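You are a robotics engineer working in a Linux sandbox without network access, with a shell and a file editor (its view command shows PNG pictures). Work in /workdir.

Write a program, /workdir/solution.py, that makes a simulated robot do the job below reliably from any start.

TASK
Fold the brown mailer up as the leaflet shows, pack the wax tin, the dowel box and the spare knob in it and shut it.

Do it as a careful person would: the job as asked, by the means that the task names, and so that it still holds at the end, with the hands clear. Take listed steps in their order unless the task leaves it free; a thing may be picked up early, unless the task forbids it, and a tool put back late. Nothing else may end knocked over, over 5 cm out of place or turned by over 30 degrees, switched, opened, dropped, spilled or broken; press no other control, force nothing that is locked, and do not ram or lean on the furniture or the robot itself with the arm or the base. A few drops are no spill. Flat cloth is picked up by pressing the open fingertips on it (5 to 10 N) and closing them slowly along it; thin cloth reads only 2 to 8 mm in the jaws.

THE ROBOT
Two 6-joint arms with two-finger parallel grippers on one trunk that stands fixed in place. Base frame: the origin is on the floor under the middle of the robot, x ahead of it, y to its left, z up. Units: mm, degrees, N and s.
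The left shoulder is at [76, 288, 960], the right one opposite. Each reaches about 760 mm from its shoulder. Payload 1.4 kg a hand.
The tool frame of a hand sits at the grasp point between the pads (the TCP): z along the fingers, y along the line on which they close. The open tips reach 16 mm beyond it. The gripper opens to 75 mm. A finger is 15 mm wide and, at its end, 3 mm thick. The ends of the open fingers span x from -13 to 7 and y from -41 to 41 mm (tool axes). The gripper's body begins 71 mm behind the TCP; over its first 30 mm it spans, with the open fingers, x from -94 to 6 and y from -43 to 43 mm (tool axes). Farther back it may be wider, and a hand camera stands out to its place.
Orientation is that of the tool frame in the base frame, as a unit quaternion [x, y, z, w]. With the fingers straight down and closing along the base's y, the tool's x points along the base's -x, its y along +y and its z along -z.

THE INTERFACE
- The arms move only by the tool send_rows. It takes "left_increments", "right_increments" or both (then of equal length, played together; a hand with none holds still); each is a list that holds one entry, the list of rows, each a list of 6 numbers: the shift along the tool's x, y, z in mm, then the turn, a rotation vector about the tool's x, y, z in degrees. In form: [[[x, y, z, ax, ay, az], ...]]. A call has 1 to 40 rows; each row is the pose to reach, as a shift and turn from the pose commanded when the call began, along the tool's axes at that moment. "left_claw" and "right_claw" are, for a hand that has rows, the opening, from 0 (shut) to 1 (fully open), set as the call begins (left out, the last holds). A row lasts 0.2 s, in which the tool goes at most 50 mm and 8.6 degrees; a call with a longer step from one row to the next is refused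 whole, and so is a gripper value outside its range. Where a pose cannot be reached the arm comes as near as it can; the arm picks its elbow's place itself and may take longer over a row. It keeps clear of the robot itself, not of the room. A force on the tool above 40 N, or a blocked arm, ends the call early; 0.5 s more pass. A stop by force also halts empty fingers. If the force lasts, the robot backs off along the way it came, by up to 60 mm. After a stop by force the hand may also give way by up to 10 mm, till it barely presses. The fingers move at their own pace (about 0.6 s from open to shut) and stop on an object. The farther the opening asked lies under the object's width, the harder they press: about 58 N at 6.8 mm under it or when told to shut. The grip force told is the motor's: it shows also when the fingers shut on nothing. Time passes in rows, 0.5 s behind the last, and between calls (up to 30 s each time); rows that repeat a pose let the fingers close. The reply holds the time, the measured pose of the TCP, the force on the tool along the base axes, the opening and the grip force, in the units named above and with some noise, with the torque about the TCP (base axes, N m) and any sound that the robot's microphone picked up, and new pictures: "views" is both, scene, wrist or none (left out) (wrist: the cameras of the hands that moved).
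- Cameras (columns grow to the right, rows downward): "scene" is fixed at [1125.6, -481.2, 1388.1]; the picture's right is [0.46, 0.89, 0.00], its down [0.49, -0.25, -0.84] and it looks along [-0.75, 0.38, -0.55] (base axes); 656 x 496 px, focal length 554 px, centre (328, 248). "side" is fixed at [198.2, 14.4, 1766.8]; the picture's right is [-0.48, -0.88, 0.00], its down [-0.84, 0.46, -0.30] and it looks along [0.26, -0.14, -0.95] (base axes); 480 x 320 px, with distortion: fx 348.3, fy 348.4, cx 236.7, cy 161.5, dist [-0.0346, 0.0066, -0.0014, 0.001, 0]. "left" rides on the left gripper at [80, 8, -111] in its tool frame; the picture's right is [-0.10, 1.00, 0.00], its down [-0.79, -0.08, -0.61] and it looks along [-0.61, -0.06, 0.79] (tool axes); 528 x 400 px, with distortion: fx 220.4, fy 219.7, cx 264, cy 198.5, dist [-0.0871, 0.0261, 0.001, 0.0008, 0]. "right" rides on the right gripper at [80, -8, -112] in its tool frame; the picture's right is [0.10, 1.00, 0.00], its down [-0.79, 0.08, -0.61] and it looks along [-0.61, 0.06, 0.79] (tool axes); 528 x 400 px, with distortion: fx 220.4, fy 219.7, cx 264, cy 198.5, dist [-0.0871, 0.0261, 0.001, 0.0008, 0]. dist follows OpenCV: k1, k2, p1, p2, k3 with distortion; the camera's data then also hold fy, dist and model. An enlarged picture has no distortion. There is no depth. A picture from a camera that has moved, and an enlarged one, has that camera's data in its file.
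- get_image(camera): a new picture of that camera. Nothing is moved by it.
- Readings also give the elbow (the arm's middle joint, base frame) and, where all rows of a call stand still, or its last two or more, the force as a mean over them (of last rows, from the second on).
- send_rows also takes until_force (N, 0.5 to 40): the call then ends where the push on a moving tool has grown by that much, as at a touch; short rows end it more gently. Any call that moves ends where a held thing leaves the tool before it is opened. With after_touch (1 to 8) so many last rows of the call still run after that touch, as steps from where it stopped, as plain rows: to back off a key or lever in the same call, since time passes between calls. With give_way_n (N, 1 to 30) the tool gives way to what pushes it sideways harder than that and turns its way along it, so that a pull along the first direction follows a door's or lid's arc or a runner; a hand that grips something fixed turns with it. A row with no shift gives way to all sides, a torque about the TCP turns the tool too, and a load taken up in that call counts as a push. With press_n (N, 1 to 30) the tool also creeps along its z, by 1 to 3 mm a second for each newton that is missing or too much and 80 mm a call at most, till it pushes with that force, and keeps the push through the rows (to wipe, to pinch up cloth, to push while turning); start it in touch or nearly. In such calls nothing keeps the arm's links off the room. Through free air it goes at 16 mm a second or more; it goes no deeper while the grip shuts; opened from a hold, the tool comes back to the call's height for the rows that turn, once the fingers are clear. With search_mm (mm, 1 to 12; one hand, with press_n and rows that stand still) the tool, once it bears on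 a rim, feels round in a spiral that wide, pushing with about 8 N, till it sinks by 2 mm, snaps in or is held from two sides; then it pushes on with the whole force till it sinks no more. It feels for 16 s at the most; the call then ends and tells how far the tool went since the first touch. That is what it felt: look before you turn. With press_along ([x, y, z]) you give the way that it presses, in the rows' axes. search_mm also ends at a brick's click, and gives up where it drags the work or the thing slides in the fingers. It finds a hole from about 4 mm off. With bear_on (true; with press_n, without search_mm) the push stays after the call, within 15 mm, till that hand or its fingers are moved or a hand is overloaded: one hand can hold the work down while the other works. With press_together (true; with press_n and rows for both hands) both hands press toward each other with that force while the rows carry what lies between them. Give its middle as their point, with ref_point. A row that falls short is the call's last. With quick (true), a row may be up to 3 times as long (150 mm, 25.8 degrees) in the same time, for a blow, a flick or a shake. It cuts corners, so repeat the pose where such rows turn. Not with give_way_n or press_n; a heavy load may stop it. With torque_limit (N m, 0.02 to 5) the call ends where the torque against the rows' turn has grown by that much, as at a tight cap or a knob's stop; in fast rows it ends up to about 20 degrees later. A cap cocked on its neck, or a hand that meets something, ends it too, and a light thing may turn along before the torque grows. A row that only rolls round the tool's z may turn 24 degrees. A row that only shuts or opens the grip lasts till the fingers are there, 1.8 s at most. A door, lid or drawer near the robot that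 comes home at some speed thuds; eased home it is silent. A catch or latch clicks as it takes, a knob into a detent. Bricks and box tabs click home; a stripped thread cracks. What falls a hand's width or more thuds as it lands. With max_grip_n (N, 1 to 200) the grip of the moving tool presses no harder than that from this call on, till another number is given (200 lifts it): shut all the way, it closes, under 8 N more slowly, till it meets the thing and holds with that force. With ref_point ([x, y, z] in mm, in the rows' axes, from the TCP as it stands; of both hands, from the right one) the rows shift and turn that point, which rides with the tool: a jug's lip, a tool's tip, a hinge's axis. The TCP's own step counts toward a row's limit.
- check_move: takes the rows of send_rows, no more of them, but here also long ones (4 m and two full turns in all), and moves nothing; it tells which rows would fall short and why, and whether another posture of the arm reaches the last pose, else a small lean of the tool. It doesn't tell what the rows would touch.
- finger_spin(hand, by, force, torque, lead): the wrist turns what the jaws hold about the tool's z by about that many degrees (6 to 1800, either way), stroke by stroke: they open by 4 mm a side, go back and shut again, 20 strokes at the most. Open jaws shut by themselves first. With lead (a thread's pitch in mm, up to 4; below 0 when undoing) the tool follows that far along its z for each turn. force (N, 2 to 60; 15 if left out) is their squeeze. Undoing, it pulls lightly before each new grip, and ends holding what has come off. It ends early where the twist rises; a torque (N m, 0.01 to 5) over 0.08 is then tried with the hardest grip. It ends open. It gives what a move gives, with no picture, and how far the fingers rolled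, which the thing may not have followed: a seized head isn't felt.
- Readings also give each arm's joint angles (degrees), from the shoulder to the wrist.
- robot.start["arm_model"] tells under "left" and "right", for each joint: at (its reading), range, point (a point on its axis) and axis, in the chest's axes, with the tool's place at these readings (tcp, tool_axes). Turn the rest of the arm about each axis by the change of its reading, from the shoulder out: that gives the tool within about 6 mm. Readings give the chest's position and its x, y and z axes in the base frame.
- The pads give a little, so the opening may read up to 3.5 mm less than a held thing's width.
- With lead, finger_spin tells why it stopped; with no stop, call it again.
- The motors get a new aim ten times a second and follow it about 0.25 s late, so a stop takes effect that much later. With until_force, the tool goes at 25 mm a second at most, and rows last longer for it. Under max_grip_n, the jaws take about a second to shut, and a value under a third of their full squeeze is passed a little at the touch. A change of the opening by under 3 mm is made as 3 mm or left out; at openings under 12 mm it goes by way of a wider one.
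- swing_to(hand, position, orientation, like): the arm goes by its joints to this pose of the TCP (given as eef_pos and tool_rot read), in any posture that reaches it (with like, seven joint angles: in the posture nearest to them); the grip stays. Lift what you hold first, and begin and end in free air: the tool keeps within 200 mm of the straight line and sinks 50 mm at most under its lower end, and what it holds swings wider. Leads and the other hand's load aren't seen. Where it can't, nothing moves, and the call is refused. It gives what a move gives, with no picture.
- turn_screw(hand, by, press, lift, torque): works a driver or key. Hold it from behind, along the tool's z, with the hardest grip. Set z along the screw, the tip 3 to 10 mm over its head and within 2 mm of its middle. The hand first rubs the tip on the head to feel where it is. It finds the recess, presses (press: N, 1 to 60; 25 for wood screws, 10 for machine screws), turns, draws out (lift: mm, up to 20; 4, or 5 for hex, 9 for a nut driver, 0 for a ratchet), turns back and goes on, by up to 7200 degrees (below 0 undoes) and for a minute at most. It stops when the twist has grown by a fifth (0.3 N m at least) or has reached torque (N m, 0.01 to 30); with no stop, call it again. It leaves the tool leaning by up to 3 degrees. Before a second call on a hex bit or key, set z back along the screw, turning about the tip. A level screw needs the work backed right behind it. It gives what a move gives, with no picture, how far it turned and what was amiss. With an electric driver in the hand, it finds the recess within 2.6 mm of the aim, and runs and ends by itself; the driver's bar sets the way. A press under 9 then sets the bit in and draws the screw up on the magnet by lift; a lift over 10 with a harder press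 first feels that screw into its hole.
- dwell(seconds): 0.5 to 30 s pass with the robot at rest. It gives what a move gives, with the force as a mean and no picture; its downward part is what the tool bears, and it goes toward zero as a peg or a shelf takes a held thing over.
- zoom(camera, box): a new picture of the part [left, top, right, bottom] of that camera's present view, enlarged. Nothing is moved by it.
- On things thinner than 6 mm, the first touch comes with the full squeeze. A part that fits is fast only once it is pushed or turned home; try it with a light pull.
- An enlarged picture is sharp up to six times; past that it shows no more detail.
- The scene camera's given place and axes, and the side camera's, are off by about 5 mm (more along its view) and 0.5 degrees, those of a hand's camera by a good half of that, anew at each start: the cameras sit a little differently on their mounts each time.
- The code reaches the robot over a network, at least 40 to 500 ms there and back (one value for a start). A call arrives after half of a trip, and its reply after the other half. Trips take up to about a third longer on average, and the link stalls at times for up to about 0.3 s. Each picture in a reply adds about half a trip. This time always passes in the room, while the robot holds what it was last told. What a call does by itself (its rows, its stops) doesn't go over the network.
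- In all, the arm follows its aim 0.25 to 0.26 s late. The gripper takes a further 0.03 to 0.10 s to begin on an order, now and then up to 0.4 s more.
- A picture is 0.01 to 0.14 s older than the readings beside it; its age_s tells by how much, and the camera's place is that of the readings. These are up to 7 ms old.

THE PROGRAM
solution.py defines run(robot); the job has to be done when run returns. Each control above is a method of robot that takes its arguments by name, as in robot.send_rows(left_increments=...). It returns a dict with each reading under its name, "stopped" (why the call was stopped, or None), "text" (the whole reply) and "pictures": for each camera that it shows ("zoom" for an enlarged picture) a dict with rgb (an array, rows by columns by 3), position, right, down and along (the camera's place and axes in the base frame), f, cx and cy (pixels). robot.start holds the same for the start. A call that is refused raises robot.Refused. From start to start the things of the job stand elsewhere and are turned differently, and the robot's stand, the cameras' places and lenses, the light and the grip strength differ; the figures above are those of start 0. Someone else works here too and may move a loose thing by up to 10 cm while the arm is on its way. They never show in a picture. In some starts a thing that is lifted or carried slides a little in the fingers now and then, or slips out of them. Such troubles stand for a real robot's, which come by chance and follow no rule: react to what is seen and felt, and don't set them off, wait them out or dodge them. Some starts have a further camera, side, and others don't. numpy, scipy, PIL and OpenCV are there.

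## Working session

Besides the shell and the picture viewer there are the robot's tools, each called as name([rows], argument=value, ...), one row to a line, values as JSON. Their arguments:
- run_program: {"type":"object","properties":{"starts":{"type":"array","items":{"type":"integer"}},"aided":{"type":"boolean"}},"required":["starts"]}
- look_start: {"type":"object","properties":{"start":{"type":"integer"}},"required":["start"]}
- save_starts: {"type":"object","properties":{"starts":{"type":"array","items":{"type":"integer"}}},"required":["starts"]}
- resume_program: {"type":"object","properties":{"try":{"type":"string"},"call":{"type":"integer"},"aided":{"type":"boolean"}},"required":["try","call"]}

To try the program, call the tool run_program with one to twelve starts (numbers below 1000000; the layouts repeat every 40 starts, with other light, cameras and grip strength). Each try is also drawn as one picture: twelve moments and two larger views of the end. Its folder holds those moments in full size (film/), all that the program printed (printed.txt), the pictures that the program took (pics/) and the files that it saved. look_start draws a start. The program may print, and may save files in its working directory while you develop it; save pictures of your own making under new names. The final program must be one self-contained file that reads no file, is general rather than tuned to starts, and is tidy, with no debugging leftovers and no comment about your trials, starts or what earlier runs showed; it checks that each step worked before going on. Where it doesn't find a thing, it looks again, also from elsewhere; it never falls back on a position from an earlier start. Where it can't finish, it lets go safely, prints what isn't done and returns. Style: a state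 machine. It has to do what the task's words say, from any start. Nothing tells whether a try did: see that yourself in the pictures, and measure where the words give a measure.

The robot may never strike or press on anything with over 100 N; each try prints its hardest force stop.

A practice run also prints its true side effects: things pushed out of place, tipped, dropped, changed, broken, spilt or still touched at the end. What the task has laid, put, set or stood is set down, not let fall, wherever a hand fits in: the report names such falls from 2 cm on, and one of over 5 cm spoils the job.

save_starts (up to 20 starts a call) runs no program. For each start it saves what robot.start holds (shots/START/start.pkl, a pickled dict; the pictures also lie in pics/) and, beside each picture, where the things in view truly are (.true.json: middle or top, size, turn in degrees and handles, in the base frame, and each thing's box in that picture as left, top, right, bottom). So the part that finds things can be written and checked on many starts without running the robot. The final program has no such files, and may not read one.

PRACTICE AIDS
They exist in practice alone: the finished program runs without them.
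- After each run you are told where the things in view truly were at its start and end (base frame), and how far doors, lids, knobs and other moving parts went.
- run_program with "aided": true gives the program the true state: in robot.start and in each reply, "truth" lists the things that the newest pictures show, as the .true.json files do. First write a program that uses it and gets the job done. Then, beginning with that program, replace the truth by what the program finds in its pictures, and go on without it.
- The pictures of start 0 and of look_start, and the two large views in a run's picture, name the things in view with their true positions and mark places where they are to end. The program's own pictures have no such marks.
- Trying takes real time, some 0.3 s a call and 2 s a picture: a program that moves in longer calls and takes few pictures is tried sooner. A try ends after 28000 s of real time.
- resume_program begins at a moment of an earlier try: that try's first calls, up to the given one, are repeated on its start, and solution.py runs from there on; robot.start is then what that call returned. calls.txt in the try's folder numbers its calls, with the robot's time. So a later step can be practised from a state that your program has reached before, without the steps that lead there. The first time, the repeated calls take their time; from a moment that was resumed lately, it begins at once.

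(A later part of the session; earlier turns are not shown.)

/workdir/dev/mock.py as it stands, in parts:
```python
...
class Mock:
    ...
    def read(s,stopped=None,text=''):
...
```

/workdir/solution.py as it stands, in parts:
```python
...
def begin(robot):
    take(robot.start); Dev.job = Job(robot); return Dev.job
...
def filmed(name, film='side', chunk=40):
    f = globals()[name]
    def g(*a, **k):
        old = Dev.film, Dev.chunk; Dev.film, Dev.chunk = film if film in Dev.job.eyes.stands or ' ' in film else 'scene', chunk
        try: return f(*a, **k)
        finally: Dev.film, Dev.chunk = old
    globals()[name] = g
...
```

```bash
cd /workdir; cat src/40_job.py
```

```text
# ------------------------------------------------------------------ the job

MIDDLE = vec(390, 20, 770)  # of the room in which the mailer is worked on
FOLDING = Place(385, 0, -90)  # where the mailer stands from the ears on, with its front toward the robot
LATCHED = {OUTER: 89.5, TOP: 87, INNER: 93}
PLEASING = .35  # the least agreement between the mailer and the pictures


class Stuck(Exception):
    """The job cannot go on."""


def lookout(hand, variant=0):
    """From where a hand's camera looks at the mailer."""
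    camera, lean, distance = ((118, 28, 465), (152, 24, 440), (97, 34, 410))[variant]
    return viewpoint(MIDDLE, distance, leaning(camera * OUTWARD[hand], lean))


def astray(box, goal, distance, turn):
    return np.linalg.norm(box.origin - goal.origin) > distance or abs(wrap(box.yaw - goal.yaw)) > turn


class Job:
    """The state machine. A state that finds its goal met names the next one; else it works, looks and stays."""

    def __init__(self, robot):
        self.rig = Rig(robot)
        self.eyes, self.mailer = Eyes(self.rig), Mailer()
        self.edge = None  # the x of the table's near edge
        self.leaflet = np.zeros((0, 3))
        self.fixes = []  # what the pictures of the flat blank tell of the cameras
        self.sights, self.table_sights = [], []  # the newest pictures of the mailer, and of the table
        self.things, self.packed = {}, []  # where the things on the table are, and those in the mailer
        self.unsure = {}  # the creases that have been worked on since the last look, and the range of each
        self.taken = None  # the grasp of the thing that is carried, and where it was taken
        self.tries = Counter()

    def run(self):
        state = self.survey
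        try:
            while state:
                try:
                    state = state()
                except (Trouble, self.rig.robot.Refused) as trouble:
                    print(f'In "{state.__name__}": {trouble}.')
                    self.recover()
            print('The mailer is folded, packed and shut.')
        except Stuck as stuck:
            self.free_hands()
            print(f'Not done: could not {stuck}; the mailer is not packed and shut.')

    def attempt(self, what, tries, creases=()):
        """Counts a try at something. The creases that it moves are given with their lowest, likely and highest angle."""
        self.tries[what] += 1
        if self.tries[what] > tries:
            raise Stuck(what)
        self.unsure.update(creases)

    # ---- looking

    def glance(self, hands, reach=35):
        """Follows the mailer in new pictures, from these hands as they are and from the fixed cameras."""
        mailer = copy.deepcopy(self.mailer)
        for crease, (_, likely, _) in self.unsure.items():
            mailer[crease] = likely
        points = np.r_[mailer.points(), self.mailer.points()]
        self.sights = [self.eyes.take_close(camera, points) for camera in (*hands, *self.eyes.stands)]
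        return self.accept(mailer, reach)

    def accept(self, mailer, reach):
        spans = {crease: (low, high) for crease, (low, _, high) in self.unsure.items()}
        if track(mailer, self.sights, reach, spans) < PLEASING:
            return False
        self.mailer, self.unsure = mailer, {}
        self.note_obstacles()
        return True

    def look(self, reach=35):
        """Takes the hands away and finds the mailer, from elsewhere and on the whole table if need be."""
        self.rig.swing_apart({hand: lookout(hand) for hand in HANDS})
        if self.glance(HANDS, reach):
            return
        for variant in range(3):
            self.rig.swing_apart({hand: lookout(hand, variant) for hand in HANDS})
            self.sights = [self.eyes.take(camera) for camera in (*HANDS, *self.eyes.stands)]
            mailer = copy.deepcopy(self.mailer)
            for crease, angles in self.unsure.items():
                mailer[crease] = angles[(1, 0, 2)[variant]]
            find_anywhere(mailer, self.sights, SLACK)
            if self.accept(mailer, 30):
                return
        raise Stuck('find the mailer')

    def look_for_things(self):
        """Finds the things that aren't packed yet, looking from further places until all are seen."""
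        missing, sights = [name for name in BERTHS if name not in self.packed and name not in self.things], []
        for x, y, lean in ((400, 340, 16), (600, 300, 24), (420, 120, 18), (420, 500, 22)):
            if not missing:
                break
            self.rig.swing_apart({hand: viewpoint(vec(x, y * OUTWARD[hand], TABLE), 410, leaning(
                165 * OUTWARD[hand], lean)) for hand in HANDS})
            sights += [self.eyes.take(camera) for camera in (*HANDS, *(() if sights else self.eyes.stands))]
            found = {name: find_thing(name, sights) for name in missing}
            self.things.update({name: place for name, place in found.items() if place})
            missing = [name for name in missing if name not in self.things]
            self.table_sights = sights
        if missing:
            raise Stuck(f'find the {missing[0]}')
        self.note_obstacles()

    def note_obstacles(self, but=None):
        self.rig.obstacles = np.concatenate(
            [self.mailer.points(), self.leaflet] + [body(name, place) for name, place in self.things.items() if name != but])

    # ---- getting out of trouble

    def free_hands(self):
        """Puts a carried thing back, opens the jaws and draws the hands away."""
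        rig = self.rig
        steps = []
        if self.taken and rig.loaded:
            grasp, at = self.taken
            steps += [lambda: rig.swing(grasp.hand, over(at, grasp, LOW)), lambda: set_down(rig, at, grasp)]
        for hand in HANDS:
            steps += [lambda hand=hand: self.release(hand)]
        for step in steps + [lambda: rig.swing_apart({hand: lookout(hand) for hand in HANDS})]:
            try:
                step()
            except (Trouble, rig.robot.Refused):
                pass
        self.taken = None

    def release(self, hand):
        rig = self.rig
        rig.loaded.discard(hand)
        rig.goal[hand] = rig.here(hand)
        if rig.goal[hand].at[2] < TABLE + 230:
            rig.grip(hand, min(OPEN, rig.width(hand) + 18), hold=2)
            rig.shift(hand, 25 * Z - 55 * rig.goal[hand].axes[:, 2])

    def recover(self):
        while True:
            self.attempt('keep the arms from being stopped', 12)
            self.free_hands()
            try:
                return self.look(60) if self.edge else None
            except (Trouble, self.rig.robot.Refused):
                pass

    # ---- getting ready

    def survey(self):
        """Finds the flat blank with cameras that are not yet calibrated."""
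        self.attempt('find the blank', 5)
        turn, self.edge = self.tries['find the blank'], None
        if turn == 1:
            sights = [self.eyes.develop(camera, picture) for camera, picture in self.rig.robot.start['pictures'].items()]
        else:
            self.rig.swing_apart({hand: lookout(hand, turn % 3) for hand in HANDS})
            sights = [self.eyes.take(camera) for camera in (*HANDS, *self.eyes.stands)]
        stands = [sight for sight in sights if sight.camera not in HANDS]
        find_anywhere(self.mailer, sights if turn > 2 else stands, ROUGH_SLACK if turn > 2 else STAND_DOUBT[18:])
        fixes = [self.eyes.fix(self.mailer, sight, 9 * (sight.camera in HANDS)) for sight in sights]
        self.leaflet = find_leaflet(sights)
        self.sights = [sight for sight, fix in zip(sights, fixes) if fix]
        self.fixes = [fix for fix in fixes if fix]
        return self.calibrate if len(self.fixes) > 1 else self.survey

    def calibrate(self):
        """Looks at the blank from many postures of each arm, which tells where the hands truly are."""
        rig, eyes, fixes = self.rig, self.eyes, self.fixes
        self.attempt('calibrate the arms', 3)
        eyes.adjust(self.mailer, fixes)
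        self.note_obstacles()

        def add(camera):
            sight = eyes.take(camera)
            fix = eyes.fix(self.mailer, sight, 9 if sum(fix.mount.camera == camera for fix in fixes) < 3 else 3)
            if fix:
                fixes.append(fix)
                self.sights.append(sight)
                eyes.adjust(self.mailer, fixes)

        for hand in HANDS:
            rig.park(OTHER[hand])
            for aim in tour(rig, hand, self.mailer.box.at(*HUB)) + [lookout(hand)]:
                rig.swing(hand, aim, OPEN, hold=2)
                add(hand)
        rig.swing_apart({hand: lookout(hand) for hand in HANDS})
        for camera in (*HANDS, *eyes.stands):
            add(camera)
        good = Counter(fix.mount.camera for fix, miss in zip(fixes, eyes.adjust(self.mailer, fixes)) if miss < 6)
        if min(good[hand] for hand in HANDS) < 12 or sum(good.values()) < .85 * len(fixes):
            return self.survey
        self.edge, self.leaflet = find_edge(self.sights), find_leaflet(self.sights[-12:])
        return self.clear

    def prying_place(self):
        """Where the blank lies while its long walls are raised, with its front away from the robot."""
        return Place(max(410, self.edge + 120), 110, 100)

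    def out_of_the_way(self, at, name):
        """By how much a thing at this point clears the room that the blank and the hands need."""
        hubs = [place.at(*HUB) for place in between(self.mailer.box, self.prying_place(), HUB)]
        hubs += [vec(self.edge + 110, hub[1], TABLE) for hub in hubs] + [vec(380, 150, TABLE)]
        return min(cdist([at], hubs).min() - 250 - ACROSS[name] / 2, abs(at[1]) - 405)

    def clear(self):
        """Sets the three things aside, where the blank does not sweep them and they can be taken later."""
        self.look_for_things()
        for name, place in self.things.items():
            self.note_obstacles(but=name)
            if self.out_of_the_way(place.origin, name) < 0 or self.packing_grasp(name, place)[1] < 12:
                self.attempt(f'set the {name} aside', 4)
                self.set_aside(name)
                return self.clear
        self.look()
        return self.align

    # ---- moving the things

    def packing_grasp(self, name, place):
        return best_grasp(self.rig, name, place, self.rig.obstacles, [BERTHS[name][2]])

    def fetch(self, name, choose):
        """Looks at the thing from close by, and picks it up with the grasp that choose gives for its place."""
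        rig = self.rig
        self.note_obstacles(but=name)
        place = self.things.pop(name)
        for _ in range(3):
            grasp, ease = choose(name, place)
            if ease < 3:
                raise Trouble(f'no hand gets at the {name}')
            rig.swing(grasp.hand, over(place.origin, grasp, OVER_WALLS), OPEN)
            rig.go(grasp.hand, over(place.origin, grasp, LOW - 4), hold=2)
            seen = find_thing(name, [self.eyes.take(grasp.hand)], place.origin)
            if seen is None:
                raise Trouble(f'the {name} is not where it was')
            if not astray(seen, place, 12, 10):
                grasp = grasp._replace(camera=grasp.camera + wrap(seen.yaw - place.yaw))
                self.taken = grasp, seen.origin
                pick_up(rig, seen.origin, grasp)
                return grasp, seen
            place = seen
        raise Trouble(f'the {name} does not stay put')

    def free_spot(self, name, hand):
        """A place on the bare table, out of the way and apart from the other things."""
        others = [place.origin for other, place in self.things.items() if other != name] + [vec(0, 0, 0)]
        rim = np.c_[rings(25, 60), np.zeros(24)]

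        def merit(at):
            bare = np.max([sample(bare_table(sight), sight.project(at + rim)) for sight in self.table_sights], 0)
            return (min(self.out_of_the_way(at, name), 15) + min(cdist([at], others).min() - 135, 0)
                    - 100 * (bare < .5).mean() - np.linalg.norm(at[:2] - (430, 430 * OUTWARD[hand])) / 15)

        xs = np.arange(max(330, self.edge + 70), 560, 20)
        return max(grid(xs, OUTWARD[hand] * np.arange(415, 500, 15), [TABLE]), key=merit)

    def set_aside(self, name):
        rig = self.rig
        grasp, place = self.fetch(name, lambda name, place: best_grasp(
            rig, name, place, rig.obstacles, (22, 10, 0, 30, 38, -12, -24), endwise=True))
        spot = self.free_spot(name, grasp.hand)
        turned = lambda camera: Place(*spot[:2], place.yaw + camera - grasp.camera if name == DOWELS else 0)

        def merit(camera):
            later = self.packing_grasp(name, turned(camera))[1] if name == DOWELS else np.inf
            return min(ease(rig, spot, grasp._replace(camera=camera), rig.obstacles), later) - abs(
                wrap(camera - grasp.camera)) / 60

        camera = max(np.arange(45, 230, 15) * OUTWARD[grasp.hand], key=merit)
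        rig.swing(grasp.hand, over(spot, grasp._replace(camera=camera), LOW))
        set_down(rig, spot, grasp._replace(camera=camera))
        self.things[name], self.taken = turned(camera), None

    # ---- folding

    def align(self):
        """Slides and turns the flat blank to where its front wall can be lifted."""
        goal = self.prying_place()
        if not astray(self.mailer.box, goal, 25, 7):
            return self.pry
        self.attempt('turn the blank', 14)
        places, touches = plan_drag(self.rig, self.mailer.box, goal, self.edge)
        drag(self.rig, places, touches)
        self.mailer.box = places[-1]
        self.look(70)
        return self.align

    def pry(self):
        """Gives the front wall its first bend."""
        if self.mailer[FRONT] > 15:
            return self.raise_front
        box = self.mailer.box
        if astray(box, self.prying_place(), 70, 18) or box.at(*HUB)[0] < self.edge + 45:
            return self.align
        self.attempt('lift the front wall', 8, {FRONT: (0, 12, 50)})
        pry_front(self.rig, LEFT, box)
        self.look()
        return self.pry

    def raise_front(self):
        if self.mailer[FRONT] > 45:
            return self.raise_back
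        if self.mailer[FRONT] < 12:
            return self.pry
        self.attempt('raise the front wall', 4, {FRONT: (0, 62, 100)})
        push_front_up(self.rig, LEFT, self.mailer.box)
        self.look()
        return self.raise_front

    def raise_back(self):
        """Folds the back wall and, in the same grip, turns the mailer most of the way round."""
        if self.mailer[BACK] > 45:
            return self.turn
        rig, box = self.rig, self.mailer.box
        self.attempt('raise the back wall', 3, {FRONT: (10, 42, 100), BACK: (0, 75, 100)})
        depth = take_front(rig, LEFT, box, PRY_X, self.mailer[FRONT])
        self.mailer.box = box = carry(rig, LEFT, box, Place(max(420, self.edge + 120), 110, 100))
        fold_back(rig, LEFT, box, depth)
        self.mailer.box = carry(rig, LEFT, box, Place(max(365, self.edge + 70), 170, -105))
        let_go(rig, LEFT, 50)
        self.look()
        return self.raise_back

    def turn(self):
        """Brings the mailer to the middle, with its front toward the robot."""
        if not astray(self.mailer.box, FOLDING, 25, 8):
            return self.square_front
        self.bring_back()
        return self.turn

    def bring_back(self):
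        box, front = self.mailer.box, self.mailer[FRONT]
        self.attempt('bring the mailer to the middle', 6, {FRONT: (front - 25, front, 100)})
        hand = LEFT if box.origin[1] > -30 else RIGHT
        take_front(self.rig, hand, box, side_of(box, hand) * PRY_X, front)
        self.mailer.box = carry(self.rig, hand, box, FOLDING)
        let_go(self.rig, hand, 50)
        self.look()

    def square_front(self):
        if self.mailer[FRONT] > 78:
            return self.ears
        box = self.mailer.box
        self.attempt('fold the front wall upright', 3, {FRONT: (20, 88, 110)})
        pin_side(self.rig, RIGHT, box)
        crease_front(self.rig, LEFT, box, self.mailer[FRONT])
        lift_off(self.rig, RIGHT)
        self.look()
        return self.square_front

    def ears(self):
        rig, box = self.rig, self.mailer.box
        for hand in HANDS:
            side = side_of(box, hand)
            ears = [(end, (ear, side)) for end, ear in ((1, BACK_EAR), (-1, FRONT_EAR)) if self.mailer[ear, side] < 80]
            if ears:
                self.attempt(f'fold the {hand} ears', 3,
                             {FRONT: (60, 88, 100), **{ear: (-20, 91, 130) for _, ear in ears}})
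                depth = hold_front(rig, OTHER[hand], box, self.mailer[FRONT])
                rig.go(OTHER[hand], holding(box, OTHER[hand], depth, 80))
                for end, _ in ears:
                    fold_ear(rig, hand, box, end, self.mailer[BACK] if end > 0 else 80)
                rig.go(OTHER[hand], holding(box, OTHER[hand], depth, 91))
                let_go(rig, OTHER[hand], 40)
                self.look()
                return self.ears
        return self.sides

    def sides(self):
        rig, box = self.rig, self.mailer.box
        for hand in (RIGHT, LEFT):
            side = side_of(box, hand)
            if self.mailer[OUTER, side] < 82 or self.mailer[TOP, side] + self.mailer[INNER, side] < 165:
                self.attempt(f'roll the {hand} side wall in', 3, {
                    (OUTER, side): (0, 89.5, 95), (TOP, side): (0, 87, 90), (INNER, side): (0, 93, 105),
                    FRONT: (75, 90, 95), BACK: (75, 88, 95)})
                hold_side(rig, OTHER[hand], box)
                roll_side(rig, hand, box)
                let_go(rig, OTHER[hand], 40)
                self.look()
                return self.sides
        return self.pack

    # ---- packing and shutting

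    def pack(self):
        name = next((name for name in BERTHS if name not in self.packed), None)
        if astray(self.mailer.box, FOLDING, 35, 12):
            self.bring_back()
            return self.pack
        if name is None:
            return self.wings
        self.look_for_things()
        self.attempt(f'pack the {name}', 6)
        self.note_obstacles(but=name)
        if self.packing_grasp(name, self.things[name])[1] < 6:
            self.set_aside(name)
            return self.pack
        rig, (x, y, _) = self.rig, BERTHS[name]
        grasp, _ = self.fetch(name, self.packing_grasp)
        box, hand = self.mailer.box, grasp.hand
        grasp = grasp._replace(camera=box.yaw - 90)
        rig.swing(hand, over(box.at(side_of(box, hand) * 200, y), grasp, LOW))
        rig.go(hand, over(box.at(side_of(box, hand) * 160, y), grasp, OVER_WALLS), over(box.at(x, y), grasp, OVER_WALLS),
               hold=2)
        if not self.glance([hand], 20) or astray(self.mailer.box, box, 20, 10):
            raise Trouble('the mailer is not where it was')
        set_down(rig, self.mailer.box.at(x, y, 1.6), grasp._replace(camera=self.mailer.box.yaw - 90))
        self.taken = None
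        self.look()
        place = find_thing(name, self.sights, self.mailer.box.at(x, y), 60)
        if place and (abs(self.mailer.box.local(place.origin)[:2]) < (80, 45)).all():
            self.packed.append(name)
        return self.pack

    def tilt(self):
        """How far the lid is on its way from upright to shut."""
        return self.mailer[BACK] + self.mailer[LID] - 90

    def wings(self):
        rig, box = self.rig, self.mailer.box
        for hand in (RIGHT, LEFT):
            wing = WING, side_of(box, hand)
            if self.mailer[wing] < 82:
                self.attempt(f'fold the {hand} wing', 3, {LID: (-25, 0, 25), wing: (0, 95, 130)})
                take_tuck(rig, OTHER[hand], box, self.tilt())
                fold_wing(rig, hand, box)
                leave_tuck(rig, OTHER[hand], box)
                self.look()
                return self.wings
        return self.tuck

    def tuck(self):
        if self.mailer[TUCK] > 50:
            return self.shut
        box = self.mailer.box
        self.attempt('fold the tuck flap', 3, {LID: (-35, -5, 25), TUCK: (-10, 66, 110)})
        take_tuck(self.rig, RIGHT, box, self.tilt())
        crease_tuck(self.rig, RIGHT, box)
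        self.look()
        return self.tuck

    def shut(self):
        if self.tilt() > 85 and self.mailer[TUCK] > 80:
            return None
        self.attempt('shut the lid', 4, {LID: (-20, 90, 92), TUCK: (40, 89, 125)})
        tuck_in(self.rig, RIGHT, self.mailer.box, self.tilt(), self.mailer[TUCK])
        self.look()
        return self.shut


def run(robot):
    Job(robot).run()
```

```bash
cd /workdir; cat dev/aid.py; cat dev/l.sh dev/r.sh dev/mk.sh dev/sub.py
```

```text
# ================= dev overlay
import sys, pickle, os, time
np.set_printoptions(precision=1, suppress=True, linewidth=220)
LOG = open('log.txt', 'w')
_print = print
def log(*a): _print(*a, file=LOG, flush=True)
def print(*a): _print(*a); log('>>', *a)
NAMES={FRONT:'front wall',BACK:'back wall',LID:'lid',TUCK:'tuck flap'}
for _n,_s in (('right',1),('left',-1)):
    for _k,_v in ((FRONT_EAR,'front ear'),(BACK_EAR,'back ear'),(WING,'lid wing'),(OUTER,'outer wall'),(TOP,'wall top'),(INNER,'inner wall')): NAMES[_k,_s]=_n+' '+_v
SH={k:''.join(w[0] for w in v.split()) if ' ' in v else v for k,v in NAMES.items()}
class Dev:
    chunk = 4; focus = lambda job: job.mailer.points(); n = 0; truth = {}; said = {}; film = ''; verbose = True; job = None; t0 = time.time(); looks = 0; pics = []; override = True; stop = None; offset = None; shown = {}
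_call, _play = Rig.call, Rig.play
def take(r):
    for t in r.get('truth') or []: Dev.truth[t['name'].replace('brown mailer ', '')] = dict(t, n=Dev.n)
def call(s, control, **k):
    r = _call(s, control, **k); Dev.n += 1; take(r)
    if control == 'send_rows':
        x = [l[:110] for l in r['text'].split('\n') if l and not l.startswith(('left_', 'right_', 'chest', 'clock', 'left joints', 'right joints', 'stops so', 'stopped'))]
        if x or r['stopped']: log('   text', Dev.n, (r['stopped'] or '')[:150], *x)
    return r
def changes():
    m = Dev.truth.get('brown mailer'); out = '%d,%d,%d' % (*m['centre'][:2], m['yaw']) if m else ''
    for k, n in NAMES.items():
        t = Dev.truth.get(n)
        if t and abs(t['now']-Dev.said.get(n, 0)) > 1.5: out += ' %s=%.0f' % (SH[k], t['now']); Dev.said[n] = t['now']
    return out
def shoot(s):
    for c in Dev.film.split():
        take = Dev.job.eyes.develop; Dev.job.eyes.develop = lambda c, p: cv2.imwrite('f%d_%s.jpg' % (Dev.n, c), p['rgb'][..., ::-1])
        try: Dev.job.eyes.take_close(c, Dev.focus(Dev.job))
        finally: del Dev.job.eyes.develop
def play(s, rows, o):
    f = sys._getframe(1); last = ''; all_rows = rows
    while f.f_code.co_name in ('move', 'go', 'grip', 'insist', 'shift', 'swing', 'swing_apart', 'park', 'press_down', 'lift_off', 'back_off', 'let_go', 'take_front'): last = f.f_code.co_name; f = f.f_back
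    tag = '%s.%s' % (f.f_code.co_name[:10], last)
    if Dev.film and len(rows) > Dev.chunk and last not in ('swing', 'park', 'swing_apart') and o.get('max_grip_n') is None:
        for k in range(0, len(rows), Dev.chunk):
            _play(s, rows[k:k + Dev.chunk], o)
            if k + Dev.chunk < len(rows):
                shoot(s); log('  .', Dev.n, ' ', *['%s w%.0f %s F%s' % (h[0], s.width(h), Dev.job.mailer.box.local(s.here(h, s.goal[h].point).at).round().astype(int), s.force(h).round().astype(int)) for h in rows[0]], changes())
        rows = []; hands = [h for h in HANDS if h + '_increments' in o]
    else: hands = list(rows[0])
    try: rows and _play(s, rows, o)
    finally:
        for h in hands: dump('moves', (Dev.n, tag, h, s.joints(h), s.read_pose(h), s.sent[h], s.goal[h].force, [r[h] for r in all_rows[-6:]], s.force(h), h in s.adrift))
        if last not in ('swing', 'park', 'swing_apart'):
            shoot(s)
            log('  .', Dev.n, tag, *['%s w%.0f e%s F%s' % (h[0], s.width(h), (s.here(h, s.goal[h].point).at-s.goal[h].at).round().astype(int), s.force(h).round().astype(int)) for h in hands], changes() if Dev.film else '')
Rig.call, Rig.play = call, play
def pack_sight(s):
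    return dict(camera=s.camera, picture={k: (cv2.imencode('.png', v)[1] if k == 'rgb' else v) for k, v in s.picture.items()}, tint=s.table_tint, pose=s.first, mount=tuple(s.mount))
_develop = Eyes.develop
def develop(self, camera, picture):
    s = _develop(self, camera, picture); s.picture = picture; s.first = (s.position, s.axes); s.n = Dev.n
    if not Dev.job.edge: dump('cal', dict(sight=pack_sight(s), truth=Dev.truth))
    return s
Eyes.develop = develop
def dump(name, x):
    with open(name + '.pkl', 'ab') as f: pickle.dump(x, f)
_accept = Job.accept
def accept(job, mailer, reach):
    before, unsure, t0 = mailer.state.copy(), dict(job.unsure), time.time(); global track
    _track = track; got = []
    def tr(*a): got.append(_track(*a)); return got[0]
    track = tr
    try: ok = _accept(job, mailer, reach)
    finally: track = _track
    first = min(s.n for s in job.sights); Dev.looks += 1
    fresh = {n: t for n, t in Dev.truth.items() if t['n'] >= first}
    dump('looks', dict(k=Dev.looks, n=Dev.n, before=before, unsure=unsure, reach=reach, after=mailer.state.copy(), truth=Dev.truth, fresh=list(fresh), sights=[pack_sight(s) for s in job.sights], offset=Dev.offset))
    out = 'LOOK %d n%d t%d q%.2f %.0f,%.0f,%.1f' % (Dev.looks, Dev.n, job.rig.reading['clock'], got[0], *mailer.state[:3])
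    if 'brown mailer' in fresh:
        t = fresh['brown mailer']; true = vec(*t['centre'][:2], t['yaw']); d = mailer.state[:3] - true; d[2] = wrap(d[2])
        if Dev.offset is None and ok: Dev.offset = d.copy(); out += ' offset%s' % d
        d = d - (Dev.offset if Dev.offset is not None else 0); out += ' d%s' % d
        if Dev.override and (np.abs(d).max() > 7 or not ok) and not t.get('tilt'): mailer.state[:3] -= d; out += ' POSE!'
    for k, n in NAMES.items():
        if n in fresh:
            now = fresh[n]['now']; e = mailer[k] - now
            if abs(e) > 4 or abs(now - Dev.shown.get(k, 0)) > 3: out += ' %s=%.0f%+.0f' % (SH[k], now, e); Dev.shown[k] = now
            if Dev.override and (abs(e) > 9 or not ok): mailer[k] = now; out += '!'
        elif k in unsure or abs(mailer[k] - Dev.shown.get(k, 0)) > 3: out += ' %s~%.0f' % (SH[k], mailer[k]); Dev.shown[k] = mailer[k]
    if Dev.override and 'brown mailer' in fresh and not fresh['brown mailer'].get('tilt'): job.mailer, job.unsure, ok = mailer, {}, True; job.note_obstacles()
    log(out, '(%.0fs)' % (time.time() - t0)); return ok
Job.accept = accept
_find_thing = find_thing
def find_thing(name, sights, *a):
    p = _find_thing(name, sights, *a); t = Dev.truth.get(name)
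    dump('things', dict(name=name, args=a, truth=t, sights=[pack_sight(s) for s in sights]))
    log('  thing', name, len(sights), p and '%.0f,%.0f,%.0f' % (*p.origin[:2], p.yaw), *([p.origin[:2] - t['centre'][:2] - (Dev.offset[:2] if Dev.offset is not None else 0), 'yaw%.0f' % wrap(p.yaw - t['yaw']) if name == DOWELS else ''] if p and t else [t and t['centre']])); return p
find_thing.__name__ = 'find_thing'
STATES = 'survey calibrate clear align pry raise_front raise_back turn square_front ears square_back sides pack wings tuck shut'.split()
def snapshot(job):
    r = job.rig
    return dict(sent=r.sent, goal={h: tuple(g) for h, g in r.goal.items()}, reading={k: v for k, v in r.reading.items() if k not in ('pictures', 'text', 'truth')}, errors=job.eyes.errors, tints=job.eyes.tints, state=job.mailer.state, edge=job.edge, leaflet=job.leaflet, things={n: (*p.origin[:2], p.yaw) for n, p in job.things.items()}, packed=job.packed, unsure=job.unsure, tries=job.tries, dev=(Dev.truth, Dev.offset, Dev.looks, Dev.shown))
def wrap_state(name):
    f = getattr(Job, name)
    def g(job):
        if Dev.stop and name in Dev.stop.split(): dump('state', (Dev.n, name, snapshot(job))); raise Stuck('go on (dev stop at %s %d)' % (name, Dev.n))
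        if getattr(Dev, 'last', None) != Dev.n: dump('state', (Dev.n, name, snapshot(job))); Dev.last = Dev.n
        n = Dev.n
        try: return f(job)
        finally:
            if Dev.n > n: log('STATE %s %d..%d t%d real%d' % (name, n, Dev.n, job.rig.reading['clock'], time.time() - Dev.t0))
            if name == 'calibrate' and job.edge:
                m = job.eyes.adjust(job.mailer, job.fixes); log('cal edge', job.edge, Counter(f.mount.camera for f in job.fixes), 'miss', np.percentile(m, (50, 90, 100)))
    g.__name__ = name; setattr(Job, name, g)
for _n in STATES:
    if hasattr(Job, _n): wrap_state(_n)
def begin(robot):
    take(robot.start); Dev.job = Job(robot); return Dev.job
def resume(robot, run, n):
    with open(f'/workdir/runs/{run}/state.pkl', 'rb') as f:
        while True:
            k, name, x = pickle.load(f)
            if k == n: break
    first = pickle.load(open(f'/workdir/runs/{run}/start.pkl', 'rb')); now = dict(robot.start); robot.start.update(first); Dev.n = n
    pickle.dump(first, open('start.pkl', 'wb'))
    job = Dev.job = Job(robot); r = job.rig; r.reading = x['reading']; r.sent, r.goal = x['sent'], {h: Aim(*g) for h, g in x['goal'].items()}
    for c, e in x['errors'].items(): job.eyes.errors[c][:] = e
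    job.eyes.tints, job.mailer.state, job.edge, job.packed, job.unsure, job.tries = x['tints'], x['state'], x['edge'], x['packed'], x['unsure'], x['tries']
    r.adrift = set(); job.leaflet = x['leaflet']; job.things = {k: Place(*p) for k, p in x['things'].items()}; Dev.truth, Dev.offset, Dev.looks, Dev.shown = x['dev']; job.note_obstacles()
    job.survey = getattr(job, name); return job
def guard(f):
    def g(robot):
        if robot.start.get('clock', 1) == 0: pickle.dump(dict(robot.start), open('start.pkl', 'wb'))
        try: f(robot)
        except Exception as e:
            import traceback; log(''.join('%s:%d ' % (t.name, t.lineno) for t in traceback.extract_tb(e.__traceback__)), repr(e))
        log('END n%d t%d real%d' % (Dev.n, Dev.job.rig.reading['clock'], time.time() - Dev.t0))
    return g
def filmed(name, film='side', chunk=40):
    f = globals()[name]
    def g(*a, **k):
        old = Dev.film, Dev.chunk; Dev.film, Dev.chunk = film if film in Dev.job.eyes.stands or ' ' in film else 'scene', chunk
        try: return f(*a, **k)
        finally: Dev.film, Dev.chunk = old
    globals()[name] = g
# usage: l.sh N [all]  - the log of the N newest runs
for d in $(ls -d /workdir/runs/* | sort -V | tail -${1:-1}); do echo "## $(basename $d)"; if [ -z "$2" ]; then grep -v '^  \.' $d/log.txt; else cat $d/log.txt; fi | cut -c1-210; done
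# usage: r.sh RUN from to - the move lines of a run between two calls
awk -v a=$2 -v b=$3 '$1=="." && $2>=a && $2<=b {$1="";print} $1=="text" && $2>=a && $2<=b' /workdir/runs/$1/log.txt | cut -c1-190
cd /workdir; (cat src/*.py dev/aid.py dev/exp.py; echo "run=guard(run)") > solution.py; mkdir -p dev/old; cp dev/exp.py dev/old/exp_$(ls -d runs/* | sort -V | tail -1 | cut -c6-8)_next.py
def sub(f,a,b):
    f='/workdir/'+f if '/' in f else [x for x in __import__('glob').glob('/workdir/src/*.py') if f in x][0]
    s=open(f).read(); assert s.count(a)==1,(f,a,s.count(a)); open(f,'w').write(s.replace(a,b))
```

```bash
cd /workdir; cat > dev/exp.py <<'EOF'
def run(robot):
    for n in ('fold_wing', 'crease_tuck', 'take_tuck'): filmed(n, 'scene')
    filmed('tuck_in', 'scene', 6)
    begin(robot).run()
EOF
sh dev/mk.sh; python -c "import ast;ast.parse(open('solution.py').read())"; cat src/22_mailer.py | head -320
```

```text
# ------------------------------------------------------------------ seeing the mailer

FRONT, BACK, LID, TUCK = 'front wall', 'back wall', 'lid', 'tuck flap'
FRONT_EAR, BACK_EAR, WING, OUTER, TOP, INNER = 'front ear', 'back ear', 'wing', 'outer wall', 'wall top', 'inner wall'
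Panel = namedtuple('Panel', 'parent pivot axis outline')


def cut_panels():
    """The blank's panels, each with its crease. Those that come in pairs are named with their side."""
    def both_sides(half):
        return [(x, y) for x, y in half] + [(-x, y) for x, y in half[::-1]]

    corner = [(61.3 + 22 * cos(angle), 247.2 + 22 * sin(angle)) for angle in range(0, 91, 18)]
    notch = [(11 * cos(angle), 11 * sin(angle) - 109.3) for angle in (0, 45, 80)]
    ear = [(93.4, 57.7), (143, 57.7), (145.5, 60.5), (145.5, 92), (120, 106), (93.4, 108.5)]
    wing = [(87.4, 216), (133.4, 200), (133.4, 165), (130, 152), (122, 139), (112, 125.5), (100, 115.5), (87.4, 111)]
    panels = {'base': Panel(None, None, None, both_sides([(95.7, -56), (95.7, 56)])),
              FRONT: Panel('base', -56 * Y, -X, both_sides([(93.4, -56), (93.4, -109.3)] + notch)),
              BACK: Panel('base', 56 * Y, X, both_sides([(93.4, 56), (93.4, 110.1)])),
              LID: Panel(BACK, 110.1 * Y, X, both_sides([(87.4, 110.1), (87.4, 219.6)])),
              TUCK: Panel(LID, 219.6 * Y, X, both_sides([(83.3, 219.6)] + corner))}
    for side in (1, -1):
        for name, parent, outline in (
                (FRONT_EAR, FRONT, [(x, -y) for x, y in ear]), (BACK_EAR, BACK, ear), (WING, LID, wing),
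                (OUTER, 'base', [(95.7, -56), (149.8, -56), (149.8, 56), (95.7, 56)]),
                (TOP, (OUTER, side), [(149.8, -54), (154.6, -54), (154.6, 54), (149.8, 54)]),
                (INNER, (TOP, side), [(154.6, -53.5), (207.7, -51), (207.7, 51), (154.6, 53.5)])):
            panels[name, side] = Panel(parent, side * outline[0][0] * X, -side * Y, [(side * x, y) for x, y in outline])
    return panels


class Blank:
    """The flat blank as the cameras need it: a map of its panels and points along their edges."""

    CORNER = vec(-215, -115)

    def __init__(self, spacing=7):
        self.panels = cut_panels()
        self.index = {name: k for k, name in enumerate(self.panels)}
        self.moves = np.eye(len(self.panels))  # which panel goes along with which crease
        self.map = np.full((780, 860), -1, np.int16)
        edges = []
        for k, panel in enumerate(self.panels.values()):
            if panel.parent:
                self.moves[k] += self.moves[self.index[panel.parent]]
            outline = np.array(panel.outline, np.float32)
            cv2.fillPoly(self.map, [np.rint((outline - self.CORNER) * 2).astype(np.int32)], k)
            turning = np.sign(cv2.contourArea(outline, oriented=True))
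            for start, end in zip(outline, np.roll(outline, -1, 0)):
                count, (dx, dy) = round(np.linalg.norm(end - start) / spacing), turning * unit(end - start)
                edges += [(k, *(start + (end - start) * (n + .5) / count), 0, dy, -dx, 0) for n in range(count)]
        edges = np.array(edges)
        self.owners, self.points, self.outward = edges[:, 0].astype(int), edges[:, 1:4], edges[:, 4:]

    def panel_at(self, points):
        cells = np.clip((points[..., :2] - self.CORNER) * 2 + .5, 0, (859, 779)).astype(int)
        return self.map[cells[..., 1], cells[..., 0]]


BLANK = Blank()
Edges = namedtuple('Edges', 'owners points pixels across scale bare')
SLACK = vec(1, 1, 1, .15, .15, .15)  # how far off a calibrated camera may be


class Mailer:
    """What is known of the mailer: x, y and yaw of its base, then the angle of each crease."""

    def __init__(self):
        self.state = np.zeros(2 + len(BLANK.panels))

    def __getitem__(self, crease):
        return self.state[2 + BLANK.index[crease]]

    def __setitem__(self, crease, angle):
        self.state[2 + BLANK.index[crease]] = angle

    @property
    def box(self):
        return Place(*self.state[:3])

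    @box.setter
    def box(self, place):
        self.state[:3] = *place.origin[:2], wrap(place.yaw)

    def frames(self):
        """The axes and the origin of the blank's frame, as each panel has carried it along."""
        axes, origins = [self.box.axes], [self.box.at(0, 0, .8)]
        for panel, angle in zip(list(BLANK.panels.values())[1:], self.state[3:]):
            parent, turn = BLANK.index[panel.parent], spin(panel.axis * angle)
            axes.append(axes[parent] @ turn)
            origins.append(origins[parent] + axes[parent] @ (panel.pivot - turn @ panel.pivot))
        return np.array(axes), np.array(origins)

    def points(self):
        """Points along the panels' edges and on their faces."""
        axes, origins = self.frames()
        points, owners = np.r_[BLANK.points, BLANK.points - 25 * BLANK.outward], np.tile(BLANK.owners, 2)
        keep = np.r_[np.ones(len(BLANK.owners), bool), (BLANK.panel_at(points) == owners)[len(BLANK.owners):]]
        return (origins[owners] + np.einsum('nij,nj->ni', axes[owners], points))[keep]

    @staticmethod
    def cast(frames, eye, rays):
        """The panel that each ray meets first, or -1, and at what depth."""
        axes, origins = frames
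        start, local = np.einsum('kij,ki->kj', axes, eye - origins)[:, None], rays @ axes
        depth = -start[..., 2] / (local[..., 2] + 1e-12)
        met = BLANK.panel_at(start + local * depth[..., None]) == np.arange(len(axes))[:, None]
        depth = np.where(met & (depth > 0), depth, np.inf)
        return np.where(np.isfinite(depth.min(0)), depth.argmin(0), -1), depth.min(0)

    def shadow(self, sight, spacing=20):
        """Points spread over the mailer as it looks from the sight's side, with weight 1, and around it, with -1."""
        way = unit(self.box.origin - sight.position)
        right = unit(np.cross(way, X))
        span = around(0, 320, spacing)
        eye = self.box.origin - 1e4 * way
        rays = self.box.origin + grid(span, span) @ np.array([right, np.cross(way, right)]) - eye
        panel, depth = self.cast(self.frames(), eye, rays)
        depth = np.where(panel >= 0, depth, minimum_filter(depth.reshape(len(span), -1), 3).ravel())
        near = np.isfinite(depth)
        return eye + rays[near] * depth[near, None], np.where(panel[near] >= 0, 1., -1.)

    def edges(self, sight, frames):
        """The points on the panels' edges that the sight should show. Bare ones have no card behind them."""
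        owners = BLANK.owners
        axes = frames[0][owners]
        points = frames[1][owners] + np.einsum('nij,nj->ni', axes, BLANK.points)
        outward, normal = np.einsum('nij,nj->ni', axes, BLANK.outward), axes[:, :, 2]
        pixels, toward = sight.project(points), points - sight.position
        along = sight.project(points + np.cross(normal, outward)) - pixels
        across = along[:, ::-1] * (1, -1) / (np.linalg.norm(along, axis=1, keepdims=True) + 1e-9)
        across *= np.sign(((sight.project(points + outward) - pixels) * across).sum(1, keepdims=True))
        depth = toward @ sight.axes[:, 2]
        facing = abs((toward * normal).sum(1)) / np.linalg.norm(toward, axis=1)
        seen = np.flatnonzero((depth > 40) & (facing > .15) & (pixels > 3).all(1)
                              & (pixels < np.array(sight.tint.shape[::-1]) - 4).all(1))
        owners, points, normal, pixels, across, depth = (
            values[seen] for values in (owners, points, normal, pixels, across, depth))
        scale = sight.lens[0, 0] / depth
        probe = across * np.maximum(2, 2 * scale)[:, None]
        panel, met = self.cast(frames, sight.position, sight.rays(np.r_[pixels - probe / 2, pixels + probe]))
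        (inner, outer), (inner_depth, _) = np.split(panel, 2), np.split(met, 2)
        stands_out = (outer < 0) | (abs((frames[0][outer, :, 2] * normal).sum(1)) < cos(20))
        seen = ((inner == owners) | (inner_depth > depth - 1)) & stands_out
        rim = .8 * normal * np.sign(((sight.project(points + normal) - pixels) * across).sum(1, keepdims=True))
        points = points + rim * (outer < 0)[:, None]
        return Edges(owners[seen], points[seen], sight.project(points[seen]), across[seen], scale[seen], outer[seen] < 0)


def trace(sight, edges, reach):
    """For each edge point: how far off across it the picture has its edge, how clearly, and whether it is hidden."""
    reach = int(max(2, reach * np.median(edges.scale)))
    width = max(3, reach // 3)
    steps = np.arange(-reach - width - 1, reach + width + 2)
    along = edges.across[:, None, ::-1] * (1, -1) * max(1.5, width / 2)
    line = edges.pixels[:, None] + edges.across[:, None] * steps[:, None]
    tint, light = (sample(image, np.array([line - along, line, line + along]), -2.).mean(0)
                   for image in (sight.tint, sight.light))

    def sides(profile):
        windows = np.lib.stride_tricks.sliding_window_view(profile, width, 1).mean(2)
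        return windows[:, :-width - 1], windows[:, width + 1:]

    (tint_in, tint_out), (light_in, light_out) = sides(tint), sides(light)
    robot = ((tint_out < GREY_TINT) & (light_out < -.35)) | (light_out < -1.5)
    contrast = np.where(edges.bare[:, None], (tint_in - tint_out) / CARD_TINT,
                        abs(light_in - light_out) / .2 * (tint_out > CARD_TINT / 2))
    contrast = contrast * ((tint_in > CARD_TINT / 2) & ~robot)
    before, peak, after = contrast[:, :-2], contrast[:, 1:-1], contrast[:, 2:]
    steps = np.arange(-reach, reach + 1)
    clarity = np.minimum(peak, 1) * ((peak >= before) & (peak >= after)) * np.exp(-.5 * (steps / reach) ** 2)
    best = np.arange(len(clarity)), clarity.argmax(1)
    fraction = .5 * (before - after)[best] / np.minimum((before - 2 * peak + after)[best], -1e-6)
    hidden = (tint_in[:, 1] < GREY_TINT) | robot[:, -2]
    return steps[best[1]] + np.clip(fraction, -.5, .5), clarity[best], hidden


def agreement(mailer, sights, reach=2.5):
    """Edge by edge, how well the sights bear the mailer out (about -1 to 1), and the panel that it belongs to."""
    frames, votes, owners = mailer.frames(), [np.zeros(0)], [np.zeros(0, int)]
    for sight in sights:
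        edges = mailer.edges(sight, frames)
        if len(edges.owners):
            _, clarity, hidden = trace(sight, edges, reach)
            clear = ramp(clarity, .15, .55)
            votes.append(np.where(edges.bare, 2 * clear - 1, clear - .3)[~hidden])
            owners.append(edges.owners[~hidden])
    return np.concatenate(votes), np.concatenate(owners)


def cover(mailer, sights):
    """The area of card that the mailer covers in the sights, less that of table, in square mm."""
    axes, origins = mailer.frames()
    corners = [origins[k] + np.array(panel.outline) @ axes[k, :, :2].T for k, panel in enumerate(BLANK.panels.values())]
    area = 0
    for sight in sights:
        mask = np.zeros(sight.card.shape, np.uint8)
        for outline in corners:
            cv2.fillPoly(mask, [np.clip(sight.project(outline) * 8, -2e4, 2e4).astype(np.int32)], 1, shift=3)
        scale = sight.lens[0, 0] / np.linalg.norm(origins[0] - sight.position)
        area += cv2.mean(sight.card, mask)[0] * cv2.countNonZero(mask) / scale ** 2
    return area


def misfit(mailer, sight, reach):
    """The offsets of the edges in pixels, their weights, and how they go with the mailer's state and the camera's."""
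    axes, origins = frames = mailer.frames()
    edges = mailer.edges(sight, frames)
    if not len(edges.owners):
        return np.zeros(0), np.zeros(0), np.zeros((0, len(mailer.state) + 6))
    offsets, clarity, _ = trace(sight, edges, reach)
    pull = np.stack([((sight.project(edges.points + axis) - edges.pixels) * edges.across).sum(1)
                     for axis in (X, Y, Z)], 1)
    turning = lambda pivot: np.cross(edges.points - pivot, pull) * RAD
    slopes = [pull[:, 0], pull[:, 1], turning(origins[0]) @ Z]
    for k, panel in list(enumerate(BLANK.panels.values()))[1:]:
        slopes.append(turning(origins[k] + axes[k] @ panel.pivot) @ axes[k] @ panel.axis * BLANK.moves[edges.owners, k])
    spread = np.maximum(.5, max(.5, reach / 3) * edges.scale)
    weights = ramp(clarity, .2, .7) * np.where(edges.bare, 1, .5)
    return offsets / spread, weights, np.c_[np.array(slopes).T, -pull, -turning(sight.position)] / spread[:, None]


def fit(mailer, sights, spread, slack, reaches):
    """Draws the mailer, and the cameras as far as their slack lets them, to the edges in the sights.

    Spread is the doubt in each part of the mailer's state. Returns the information on all that was fitted.
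    """
    size = len(mailer.state)
    prior = 1 / np.r_[spread, np.tile(slack, len(sights))] ** 2
    moved = np.zeros(len(prior))
    for reach in reaches:
        parts = [misfit(mailer, sight, reach) for sight in sights]
        offsets, weights, slopes = (np.concatenate(values) for values in zip(*parts))
        slopes = np.c_[slopes[:, :size], block_diag(*[part[2][:, size:] for part in parts])]
        step = np.zeros(len(prior))
        for tolerance in (4, 3, 2, 1.5, 1.5, 1.5):
            trust = weights / (1 + ((offsets - slopes @ step) / tolerance) ** 2) ** 2 / 5
            information = slopes.T @ (slopes * trust[:, None])
            step = np.linalg.solve(information + np.diag(prior), slopes.T @ (trust * offsets) - prior * moved)
        moved += step
        mailer.state += step[:size]
        for sight, by in zip(sights, step[size:].reshape(-1, 6)):
            sight.nudge(by)
    return information


def find_roughly(mailer, sights, reach, turn):
    """Puts the mailer where, within that reach and turn, it covers the card best."""
    evidence = []
    for sight in sights:
        points, weights = mailer.shadow(sight)
        evidence.append((sight, sight.card, mailer.box.local(points), weights))
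    while max(reach, 3 * turn) > 8:
        step, (x, y, yaw) = min(14, max(reach, 3 * turn) / 5), mailer.state[:3]
        mailer.box, _ = sweep(evidence, around(x, reach, step), around(y, reach, step), around(yaw, turn, step / 2))
        reach, turn = step, step / 2


def aim_roughly(mailer, sight, turn):
    """Turns the sight, by so much at most about each axis, so that the mailer covers the card best."""
    points, weights = mailer.shadow(sight, 14)
    turns = grid(*[around(0, turn, 1.5)] * 3)
    turned = sight.position + (points - sight.position) @ Rotation.from_rotvec(turns, degrees=True).as_matrix()
    sight.nudge(np.r_[0, 0, 0, turns[np.argmax(sample(sight.card, sight.project(turned)) @ weights)]])


def find_crease(mailer, sights, crease, low, high):
    """Sets the crease to the angle between low and high that the sights bear out best."""
    length = 160 if crease in (BACK, LID) else 50
    angles = np.linspace(low, high, 2 + int((high - low) * RAD * length / 4.5))
    scores = []
    for mailer[crease] in angles:
        scores.append(agreement(mailer, sights, 3)[0].sum() + cover(mailer, sights) / 50)
    mailer[crease] = angles[np.argmax(scores)]


def find_anywhere(mailer, sights, slack):
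    """Searches the table for the mailer, whose creases are known. Its outline looks alike from several sides."""
    found = []
    for yaw in range(0, 360, 60):
        trial, views = copy.deepcopy(mailer), [copy.copy(sight) for sight in sights]
        trial.box = Place(420, 0, yaw)
        find_roughly(trial, views, 280, 30)
        fit(trial, views, doubt(30, .1), slack, (16, 10, 6, 4))
        found.append((agreement(trial, views)[0].sum(), trial.box))
    mailer.box = max(found, key=lambda pair: pair[0])[1]


def doubt(place, creases):
    return np.r_[place, place, place / 3, np.full(len(BLANK.panels) - 1, creases)]


def track(mailer, sights, reach, creases):
    """Finds the mailer within that reach of where it is thought to be, and these creases within their ranges.

    Returns how well the sights then agree with it.
    """
    for reach in (reach, 15) if creases else (reach,):
        find_roughly(mailer, sights, reach, reach / 3)
        fit(mailer, sights, doubt(15, 1), SLACK, (8, 5, 3))
        for crease, span in creases.items():
            find_crease(mailer, sights, crease, *span)
    fit(mailer, sights, doubt(10, 4), SLACK, (5, 3, 2, 2))
    votes, _ = agreement(mailer, sights)
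    return votes.sum() / (len(votes) + 20)
```

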